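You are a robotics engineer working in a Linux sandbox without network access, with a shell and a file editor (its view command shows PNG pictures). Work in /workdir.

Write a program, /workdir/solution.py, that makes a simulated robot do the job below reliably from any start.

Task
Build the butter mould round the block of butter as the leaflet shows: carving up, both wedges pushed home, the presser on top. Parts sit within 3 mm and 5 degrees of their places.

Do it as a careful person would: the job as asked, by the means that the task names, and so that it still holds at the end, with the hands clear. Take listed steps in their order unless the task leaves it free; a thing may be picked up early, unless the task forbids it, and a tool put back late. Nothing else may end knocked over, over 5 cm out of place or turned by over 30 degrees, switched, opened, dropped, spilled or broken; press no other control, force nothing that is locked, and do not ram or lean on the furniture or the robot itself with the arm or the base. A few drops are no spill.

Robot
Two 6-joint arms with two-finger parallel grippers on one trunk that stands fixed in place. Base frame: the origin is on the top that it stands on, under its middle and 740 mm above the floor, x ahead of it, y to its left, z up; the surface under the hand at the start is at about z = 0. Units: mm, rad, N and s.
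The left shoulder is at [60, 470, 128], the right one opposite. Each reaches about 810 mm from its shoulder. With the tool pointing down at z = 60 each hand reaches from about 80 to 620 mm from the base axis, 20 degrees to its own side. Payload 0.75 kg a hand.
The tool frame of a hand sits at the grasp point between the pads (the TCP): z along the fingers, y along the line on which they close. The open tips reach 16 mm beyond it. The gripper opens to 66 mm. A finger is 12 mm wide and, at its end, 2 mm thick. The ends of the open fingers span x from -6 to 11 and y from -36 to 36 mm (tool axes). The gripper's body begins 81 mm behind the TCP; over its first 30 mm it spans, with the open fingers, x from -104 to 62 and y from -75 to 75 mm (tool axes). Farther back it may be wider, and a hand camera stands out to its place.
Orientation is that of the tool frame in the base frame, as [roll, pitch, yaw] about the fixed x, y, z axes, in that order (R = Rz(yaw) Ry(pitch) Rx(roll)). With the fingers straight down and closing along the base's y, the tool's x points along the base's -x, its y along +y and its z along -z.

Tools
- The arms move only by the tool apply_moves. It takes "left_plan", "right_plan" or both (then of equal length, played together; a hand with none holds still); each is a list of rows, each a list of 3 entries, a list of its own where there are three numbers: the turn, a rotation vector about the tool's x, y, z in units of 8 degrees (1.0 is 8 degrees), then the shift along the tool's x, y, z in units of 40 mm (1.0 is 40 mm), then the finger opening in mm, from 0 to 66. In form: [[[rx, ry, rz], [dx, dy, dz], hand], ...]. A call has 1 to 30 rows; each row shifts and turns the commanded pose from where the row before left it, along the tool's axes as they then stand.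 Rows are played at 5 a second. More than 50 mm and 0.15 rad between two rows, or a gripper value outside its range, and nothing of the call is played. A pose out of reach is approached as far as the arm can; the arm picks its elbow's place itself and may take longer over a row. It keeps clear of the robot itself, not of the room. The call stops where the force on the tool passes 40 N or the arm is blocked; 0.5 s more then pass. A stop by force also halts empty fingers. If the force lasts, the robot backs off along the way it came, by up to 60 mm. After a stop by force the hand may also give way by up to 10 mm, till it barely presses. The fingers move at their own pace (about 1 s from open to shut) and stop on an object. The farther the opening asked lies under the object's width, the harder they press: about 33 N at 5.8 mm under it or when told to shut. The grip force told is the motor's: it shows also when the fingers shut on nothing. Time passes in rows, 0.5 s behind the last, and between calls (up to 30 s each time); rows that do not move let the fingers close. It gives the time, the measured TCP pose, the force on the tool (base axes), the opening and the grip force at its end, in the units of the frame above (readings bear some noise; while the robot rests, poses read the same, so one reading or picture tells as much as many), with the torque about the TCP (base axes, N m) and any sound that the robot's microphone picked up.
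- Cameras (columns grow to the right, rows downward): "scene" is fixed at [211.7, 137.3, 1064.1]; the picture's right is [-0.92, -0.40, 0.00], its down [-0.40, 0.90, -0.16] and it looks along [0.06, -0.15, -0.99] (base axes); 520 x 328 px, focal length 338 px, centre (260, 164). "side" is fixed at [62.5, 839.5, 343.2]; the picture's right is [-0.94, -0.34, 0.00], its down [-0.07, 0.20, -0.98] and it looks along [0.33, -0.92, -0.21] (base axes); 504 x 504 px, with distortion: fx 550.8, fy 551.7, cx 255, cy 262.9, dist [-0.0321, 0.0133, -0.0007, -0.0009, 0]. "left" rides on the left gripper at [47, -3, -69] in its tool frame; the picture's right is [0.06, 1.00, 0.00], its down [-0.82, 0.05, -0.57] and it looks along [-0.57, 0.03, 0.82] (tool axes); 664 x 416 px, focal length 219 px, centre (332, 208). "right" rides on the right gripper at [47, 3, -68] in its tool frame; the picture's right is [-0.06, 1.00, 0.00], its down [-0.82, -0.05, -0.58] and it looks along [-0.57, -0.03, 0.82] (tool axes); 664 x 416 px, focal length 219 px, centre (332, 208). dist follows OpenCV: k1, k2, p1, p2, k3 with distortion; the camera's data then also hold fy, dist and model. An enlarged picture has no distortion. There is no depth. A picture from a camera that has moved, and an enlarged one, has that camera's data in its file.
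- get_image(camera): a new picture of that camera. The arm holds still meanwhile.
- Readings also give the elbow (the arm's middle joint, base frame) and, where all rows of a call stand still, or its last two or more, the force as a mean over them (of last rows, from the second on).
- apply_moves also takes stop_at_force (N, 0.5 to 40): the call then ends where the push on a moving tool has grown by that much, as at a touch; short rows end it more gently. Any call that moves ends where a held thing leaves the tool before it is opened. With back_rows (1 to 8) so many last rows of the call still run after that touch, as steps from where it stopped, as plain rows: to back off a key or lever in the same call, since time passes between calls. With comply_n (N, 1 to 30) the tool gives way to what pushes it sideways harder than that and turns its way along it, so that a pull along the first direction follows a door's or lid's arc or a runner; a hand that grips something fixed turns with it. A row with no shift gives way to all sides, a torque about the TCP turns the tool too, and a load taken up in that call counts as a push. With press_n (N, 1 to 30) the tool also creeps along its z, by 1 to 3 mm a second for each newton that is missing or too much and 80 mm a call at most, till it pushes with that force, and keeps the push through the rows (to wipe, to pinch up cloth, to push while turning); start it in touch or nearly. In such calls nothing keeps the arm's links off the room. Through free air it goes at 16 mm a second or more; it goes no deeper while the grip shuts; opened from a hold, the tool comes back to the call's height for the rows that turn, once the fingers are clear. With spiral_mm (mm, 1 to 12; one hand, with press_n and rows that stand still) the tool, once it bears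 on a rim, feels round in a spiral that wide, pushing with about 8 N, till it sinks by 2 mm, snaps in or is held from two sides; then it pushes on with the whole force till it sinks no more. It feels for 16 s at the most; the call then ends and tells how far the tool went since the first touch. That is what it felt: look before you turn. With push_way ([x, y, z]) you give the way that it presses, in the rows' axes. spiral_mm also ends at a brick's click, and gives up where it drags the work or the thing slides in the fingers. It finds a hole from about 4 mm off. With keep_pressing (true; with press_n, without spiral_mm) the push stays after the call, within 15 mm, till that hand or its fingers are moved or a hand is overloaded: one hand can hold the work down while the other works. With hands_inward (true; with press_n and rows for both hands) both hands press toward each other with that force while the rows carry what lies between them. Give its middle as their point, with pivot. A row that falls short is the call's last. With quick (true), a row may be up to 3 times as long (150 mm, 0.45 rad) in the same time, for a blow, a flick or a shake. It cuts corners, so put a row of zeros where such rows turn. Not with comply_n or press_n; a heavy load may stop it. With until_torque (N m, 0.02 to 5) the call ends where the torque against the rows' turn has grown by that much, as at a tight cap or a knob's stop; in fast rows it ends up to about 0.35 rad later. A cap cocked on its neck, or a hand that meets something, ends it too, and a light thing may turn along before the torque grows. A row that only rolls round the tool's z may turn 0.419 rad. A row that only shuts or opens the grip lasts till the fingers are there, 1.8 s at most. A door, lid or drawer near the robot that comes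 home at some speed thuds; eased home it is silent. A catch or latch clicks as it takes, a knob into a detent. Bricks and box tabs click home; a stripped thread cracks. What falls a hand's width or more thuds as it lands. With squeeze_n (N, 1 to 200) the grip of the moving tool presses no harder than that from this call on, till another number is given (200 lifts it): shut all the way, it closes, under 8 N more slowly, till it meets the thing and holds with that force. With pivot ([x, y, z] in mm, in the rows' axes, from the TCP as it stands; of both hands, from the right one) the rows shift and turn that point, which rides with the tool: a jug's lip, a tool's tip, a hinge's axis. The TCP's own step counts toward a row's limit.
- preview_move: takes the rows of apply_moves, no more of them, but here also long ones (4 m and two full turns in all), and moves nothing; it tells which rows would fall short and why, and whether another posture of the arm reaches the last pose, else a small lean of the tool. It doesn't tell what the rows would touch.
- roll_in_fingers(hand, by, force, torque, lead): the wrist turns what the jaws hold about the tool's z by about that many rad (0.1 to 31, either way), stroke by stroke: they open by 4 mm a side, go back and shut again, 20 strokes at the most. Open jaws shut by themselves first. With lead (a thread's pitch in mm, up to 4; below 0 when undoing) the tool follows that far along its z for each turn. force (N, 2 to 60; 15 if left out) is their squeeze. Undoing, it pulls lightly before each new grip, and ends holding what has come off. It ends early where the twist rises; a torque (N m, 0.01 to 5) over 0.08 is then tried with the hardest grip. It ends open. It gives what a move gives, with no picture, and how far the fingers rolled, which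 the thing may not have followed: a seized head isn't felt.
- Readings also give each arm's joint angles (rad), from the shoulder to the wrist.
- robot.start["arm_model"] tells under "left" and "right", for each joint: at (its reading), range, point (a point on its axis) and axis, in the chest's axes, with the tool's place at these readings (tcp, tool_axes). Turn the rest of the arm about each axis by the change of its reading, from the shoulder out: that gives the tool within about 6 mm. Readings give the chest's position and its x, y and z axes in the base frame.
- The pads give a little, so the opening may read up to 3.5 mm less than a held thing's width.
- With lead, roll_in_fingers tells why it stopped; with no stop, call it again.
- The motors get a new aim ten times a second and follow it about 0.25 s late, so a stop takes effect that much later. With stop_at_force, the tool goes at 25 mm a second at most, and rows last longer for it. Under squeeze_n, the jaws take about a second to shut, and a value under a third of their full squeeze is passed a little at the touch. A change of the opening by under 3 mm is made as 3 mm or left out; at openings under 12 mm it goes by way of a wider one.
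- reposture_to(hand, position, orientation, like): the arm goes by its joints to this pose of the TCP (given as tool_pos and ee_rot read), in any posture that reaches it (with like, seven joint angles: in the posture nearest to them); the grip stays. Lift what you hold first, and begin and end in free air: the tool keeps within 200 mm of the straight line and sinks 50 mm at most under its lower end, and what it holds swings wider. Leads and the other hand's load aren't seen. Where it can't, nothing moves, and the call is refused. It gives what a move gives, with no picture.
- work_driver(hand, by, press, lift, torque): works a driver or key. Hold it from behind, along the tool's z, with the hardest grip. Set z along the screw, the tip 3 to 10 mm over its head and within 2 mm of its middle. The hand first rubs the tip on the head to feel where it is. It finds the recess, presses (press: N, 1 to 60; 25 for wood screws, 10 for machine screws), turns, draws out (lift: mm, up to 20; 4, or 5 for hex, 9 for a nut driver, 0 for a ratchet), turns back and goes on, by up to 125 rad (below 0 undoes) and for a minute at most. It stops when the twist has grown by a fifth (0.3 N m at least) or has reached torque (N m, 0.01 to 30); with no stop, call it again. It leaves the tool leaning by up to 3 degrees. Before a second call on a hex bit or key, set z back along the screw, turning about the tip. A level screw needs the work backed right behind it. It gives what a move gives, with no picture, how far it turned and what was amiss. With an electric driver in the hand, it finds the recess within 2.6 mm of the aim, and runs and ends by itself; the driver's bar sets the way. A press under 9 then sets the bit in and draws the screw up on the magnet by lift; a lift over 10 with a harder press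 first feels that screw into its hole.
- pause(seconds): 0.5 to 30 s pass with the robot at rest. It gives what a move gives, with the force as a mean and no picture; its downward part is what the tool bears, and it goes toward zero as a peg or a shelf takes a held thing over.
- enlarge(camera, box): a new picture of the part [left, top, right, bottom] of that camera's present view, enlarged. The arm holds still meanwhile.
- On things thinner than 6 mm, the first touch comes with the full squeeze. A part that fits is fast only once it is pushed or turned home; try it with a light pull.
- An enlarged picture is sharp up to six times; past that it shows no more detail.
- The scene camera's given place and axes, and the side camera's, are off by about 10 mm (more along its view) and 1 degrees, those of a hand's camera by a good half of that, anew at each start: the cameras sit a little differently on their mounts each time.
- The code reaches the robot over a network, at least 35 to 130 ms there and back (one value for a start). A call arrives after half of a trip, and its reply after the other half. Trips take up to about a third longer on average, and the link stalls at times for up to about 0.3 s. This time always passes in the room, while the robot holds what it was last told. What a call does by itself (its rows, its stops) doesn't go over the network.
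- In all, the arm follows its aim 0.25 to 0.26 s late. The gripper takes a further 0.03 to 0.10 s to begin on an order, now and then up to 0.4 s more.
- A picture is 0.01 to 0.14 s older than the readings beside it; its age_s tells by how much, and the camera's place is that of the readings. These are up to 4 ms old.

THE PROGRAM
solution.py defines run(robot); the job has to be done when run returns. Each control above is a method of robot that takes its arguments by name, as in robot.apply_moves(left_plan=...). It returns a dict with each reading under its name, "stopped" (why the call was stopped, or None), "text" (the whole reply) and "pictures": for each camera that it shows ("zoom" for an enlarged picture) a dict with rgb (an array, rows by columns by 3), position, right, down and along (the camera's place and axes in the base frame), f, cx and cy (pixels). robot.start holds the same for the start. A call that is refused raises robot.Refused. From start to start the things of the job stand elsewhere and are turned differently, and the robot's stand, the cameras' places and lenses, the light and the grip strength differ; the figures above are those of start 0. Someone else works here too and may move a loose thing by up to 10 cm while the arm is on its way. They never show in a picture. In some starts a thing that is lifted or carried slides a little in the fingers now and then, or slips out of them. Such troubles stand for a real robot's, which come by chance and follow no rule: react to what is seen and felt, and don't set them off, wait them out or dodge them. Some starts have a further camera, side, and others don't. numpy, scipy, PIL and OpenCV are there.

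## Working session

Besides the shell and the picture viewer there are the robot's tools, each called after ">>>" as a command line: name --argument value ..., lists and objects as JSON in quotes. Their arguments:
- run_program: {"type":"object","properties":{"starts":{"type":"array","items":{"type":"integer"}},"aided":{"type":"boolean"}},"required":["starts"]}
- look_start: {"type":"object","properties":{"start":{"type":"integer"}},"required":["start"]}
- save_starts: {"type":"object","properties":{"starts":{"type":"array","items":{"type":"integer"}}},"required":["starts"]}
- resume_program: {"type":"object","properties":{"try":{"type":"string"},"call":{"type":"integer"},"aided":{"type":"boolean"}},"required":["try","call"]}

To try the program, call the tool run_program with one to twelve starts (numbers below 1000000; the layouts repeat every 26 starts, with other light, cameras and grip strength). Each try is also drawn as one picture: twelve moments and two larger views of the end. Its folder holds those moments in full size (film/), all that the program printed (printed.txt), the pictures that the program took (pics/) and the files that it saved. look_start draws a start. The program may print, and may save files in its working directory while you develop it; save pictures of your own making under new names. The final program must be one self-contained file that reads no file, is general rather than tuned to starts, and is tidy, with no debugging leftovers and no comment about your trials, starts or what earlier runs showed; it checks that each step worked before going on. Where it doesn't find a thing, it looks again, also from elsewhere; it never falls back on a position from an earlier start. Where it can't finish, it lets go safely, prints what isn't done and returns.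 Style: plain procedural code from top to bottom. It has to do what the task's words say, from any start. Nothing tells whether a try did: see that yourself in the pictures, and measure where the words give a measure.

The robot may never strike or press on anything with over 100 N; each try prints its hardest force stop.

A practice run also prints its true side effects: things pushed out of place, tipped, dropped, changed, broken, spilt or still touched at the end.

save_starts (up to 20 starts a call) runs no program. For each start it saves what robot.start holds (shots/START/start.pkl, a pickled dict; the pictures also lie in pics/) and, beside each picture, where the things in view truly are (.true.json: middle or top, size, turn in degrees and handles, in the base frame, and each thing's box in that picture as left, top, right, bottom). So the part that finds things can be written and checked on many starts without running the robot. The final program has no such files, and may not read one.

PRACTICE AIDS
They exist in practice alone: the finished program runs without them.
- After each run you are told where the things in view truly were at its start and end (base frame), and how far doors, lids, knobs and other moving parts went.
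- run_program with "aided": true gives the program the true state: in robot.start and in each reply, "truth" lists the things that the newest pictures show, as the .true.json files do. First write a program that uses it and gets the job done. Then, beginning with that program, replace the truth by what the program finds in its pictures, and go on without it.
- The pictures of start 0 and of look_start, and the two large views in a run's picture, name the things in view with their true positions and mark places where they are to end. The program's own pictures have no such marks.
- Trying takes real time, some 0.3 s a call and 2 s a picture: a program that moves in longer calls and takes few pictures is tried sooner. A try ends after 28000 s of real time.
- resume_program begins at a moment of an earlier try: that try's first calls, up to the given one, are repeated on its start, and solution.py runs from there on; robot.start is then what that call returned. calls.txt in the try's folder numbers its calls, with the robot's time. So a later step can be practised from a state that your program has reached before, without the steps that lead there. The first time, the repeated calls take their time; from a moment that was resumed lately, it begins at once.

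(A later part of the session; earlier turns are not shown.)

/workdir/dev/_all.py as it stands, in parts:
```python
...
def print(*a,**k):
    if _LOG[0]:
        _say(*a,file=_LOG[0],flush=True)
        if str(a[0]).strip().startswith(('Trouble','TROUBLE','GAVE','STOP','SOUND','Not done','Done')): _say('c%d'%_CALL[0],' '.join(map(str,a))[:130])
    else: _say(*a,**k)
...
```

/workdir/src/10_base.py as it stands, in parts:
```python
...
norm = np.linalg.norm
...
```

```bash
cd /workdir; ls runs/071_start385 runs/071_start385/film; cat > /tmp/chk.py <<'EOF'
import numpy as np
E={
380:[(404,37,-13),(405,37,-13),(404,36,167),(397,2,167),(413,71,-13),(341,51,-13),(468,22,167),(416,83,-13),(327,55,-13),(394,-10,-13),(483,18,167),(405,36,167)],
381:[(295,67,97),(295,68,-83),(294,69,96),(259,63,97),(330,72,-83),(302,3,-83),(287,132,97),(342,73,-83),(304,-12,-83),(247,62,-83),(285,148,-83),(295,69,-83)],
382:[(396,-97,136),(396,-96,136),(396,-98,-44),(371,-122,136),(421,-71,-44),(443,-142,-44),(350,-52,-44),(362,-130,-44),(338,-40,-44),(430,-63,-44),(454,-153,135),(396,-95,-44)],
383:[(221,57,157),(222,57,-23),(221,56,-23),(235,90,-23),(207,24,157),(281,31,-23),(161,82,-23),(239,102,157),(295,25,-23),(203,12,-23),(147,88,-22),(221,56,157)],
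384:[(361,38,63),(361,38,63),(362,38,-117),(393,22,-117),(329,54,63),(331,-21,63),(390,96,63),(317,59,-117),(397,110,64),(403,16,-117),(325,-34,63),(362,38,64)],
385:[(254,-39,-87),(254,-38,-87),(255,-40,-88),(290,-37,-87),(219,-41,93),(258,-104,-87),(251,26,-87),(302,-37,-87),(250,41,-87),(206,-41,93),(259,-119,93),(255,-39,93)],
386:[(396,-43,106),(395,-43,-74),(397,-43,106),(361,-52,106),(430,-32,-74),(377,20,-74),(413,-105,-74),(349,-55,106),(418,-119,-73),(441,-29,-74),(374,35,-74),(396,-43,106)],
387:[(360,182,20),None,(361,182,20),(372,149,-160),(347,216,20),(422,205,20),(298,160,20),(375,137,20),(285,155,20),(344,227,20),(436,209,20),(361,183,19)],
388:[(365,-54,161),(365,-55,161),(366,-54,161),(353,-88,161),(377,-20,-19),(426,-76,161),(304,-33,-19),(380,-9,-19),(441,-81,-19),(349,-99,161),(290,-27,161),(364,-54,161)],
389:[(246,22,25),(245,22,-155),(245,23,25),(262,-10,-154),(231,54,25),(305,50,25),(187,-6,26),(226,66,-155),(172,-12,26),(267,-21,25),(318,57,-154),(245,22,25)],
390:[(392,-17,-59),(392,-16,-59),(392,-17,-59),(423,1,-59),(362,-36,122),(358,39,-59),(427,-73,-59),(432,9,-59),(435,-87,-59),(352,-43,122),(350,51,122),(393,-18,122)],
391:[(365,100,127),(365,100,-53),(365,99,-52),(337,78,127),(394,121,-53),(326,152,127),(405,48,-53),(403,129,-53),(413,36,127),(326,71,-53),(317,163,127),(364,99,127)]}
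nom=[(0,0),(0,0),(0,36),(0,36),(65,0),(65,0),(0,48),(80.3,0),(0,48),(80.3,0),(0,0)]
for s,e in E.items():
    b=e[0]; a=np.radians(b[2]); R=np.array([[np.cos(a),np.sin(a)],[-np.sin(a),np.cos(a)]])
    d=[np.linalg.norm(abs(R@(np.array(p[:2])-b[:2]))-n) for p,n in zip(e[1:],nom) if p]
    t=[abs((p[2]-b[2]+90)%180-90) for p in e[1:] if p]
    print(s,'max mm %.1f'%max(d),'max deg',max(t))
EOF
python3 /tmp/chk.py
```

```text
runs/071_start385:
calls.txt
film
film.png
pics
printed.txt
solution.py

runs/071_start385/film:
00_0s.png
01_37s.png
02_92s.png
03_141s.png
04_206s.png
05_271s.png
06_420s.png
07_582s.png
08_735s.png
09_861s.png
10_1059s.png
11_1218s.png
380 max mm 1.4 max deg 0
381 max mm 2.2 max deg 1
382 max mm 2.0 max deg 1
383 max mm 1.1 max deg 1
384 max mm 1.5 max deg 1
385 max mm 1.4 max deg 1
386 max mm 1.5 max deg 1
387 max mm 1.4 max deg 1
388 max mm 1.3 max deg 0
389 max mm 1.4 max deg 1
390 max mm 2.0 max deg 1
391 max mm 1.4 max deg 1
```

View /workdir/runs/071_start385/film.png

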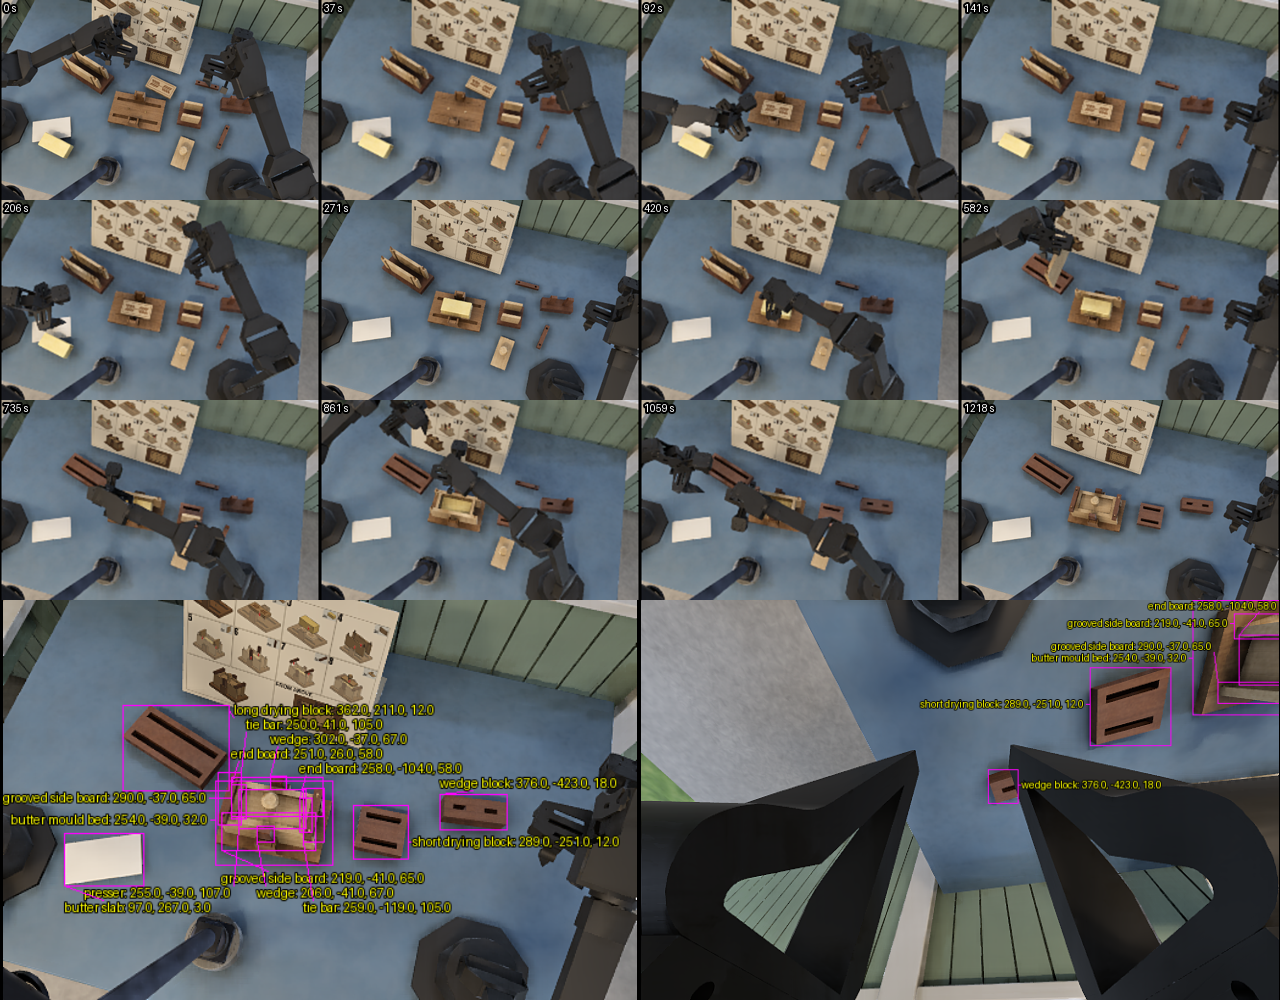

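```bash
cd /workdir; cmp solution.py runs/071_start391/solution.py && echo identical; grep -c -E "pickle|open\(|truth|imwrite" solution.py
```

```text
identical
0
```

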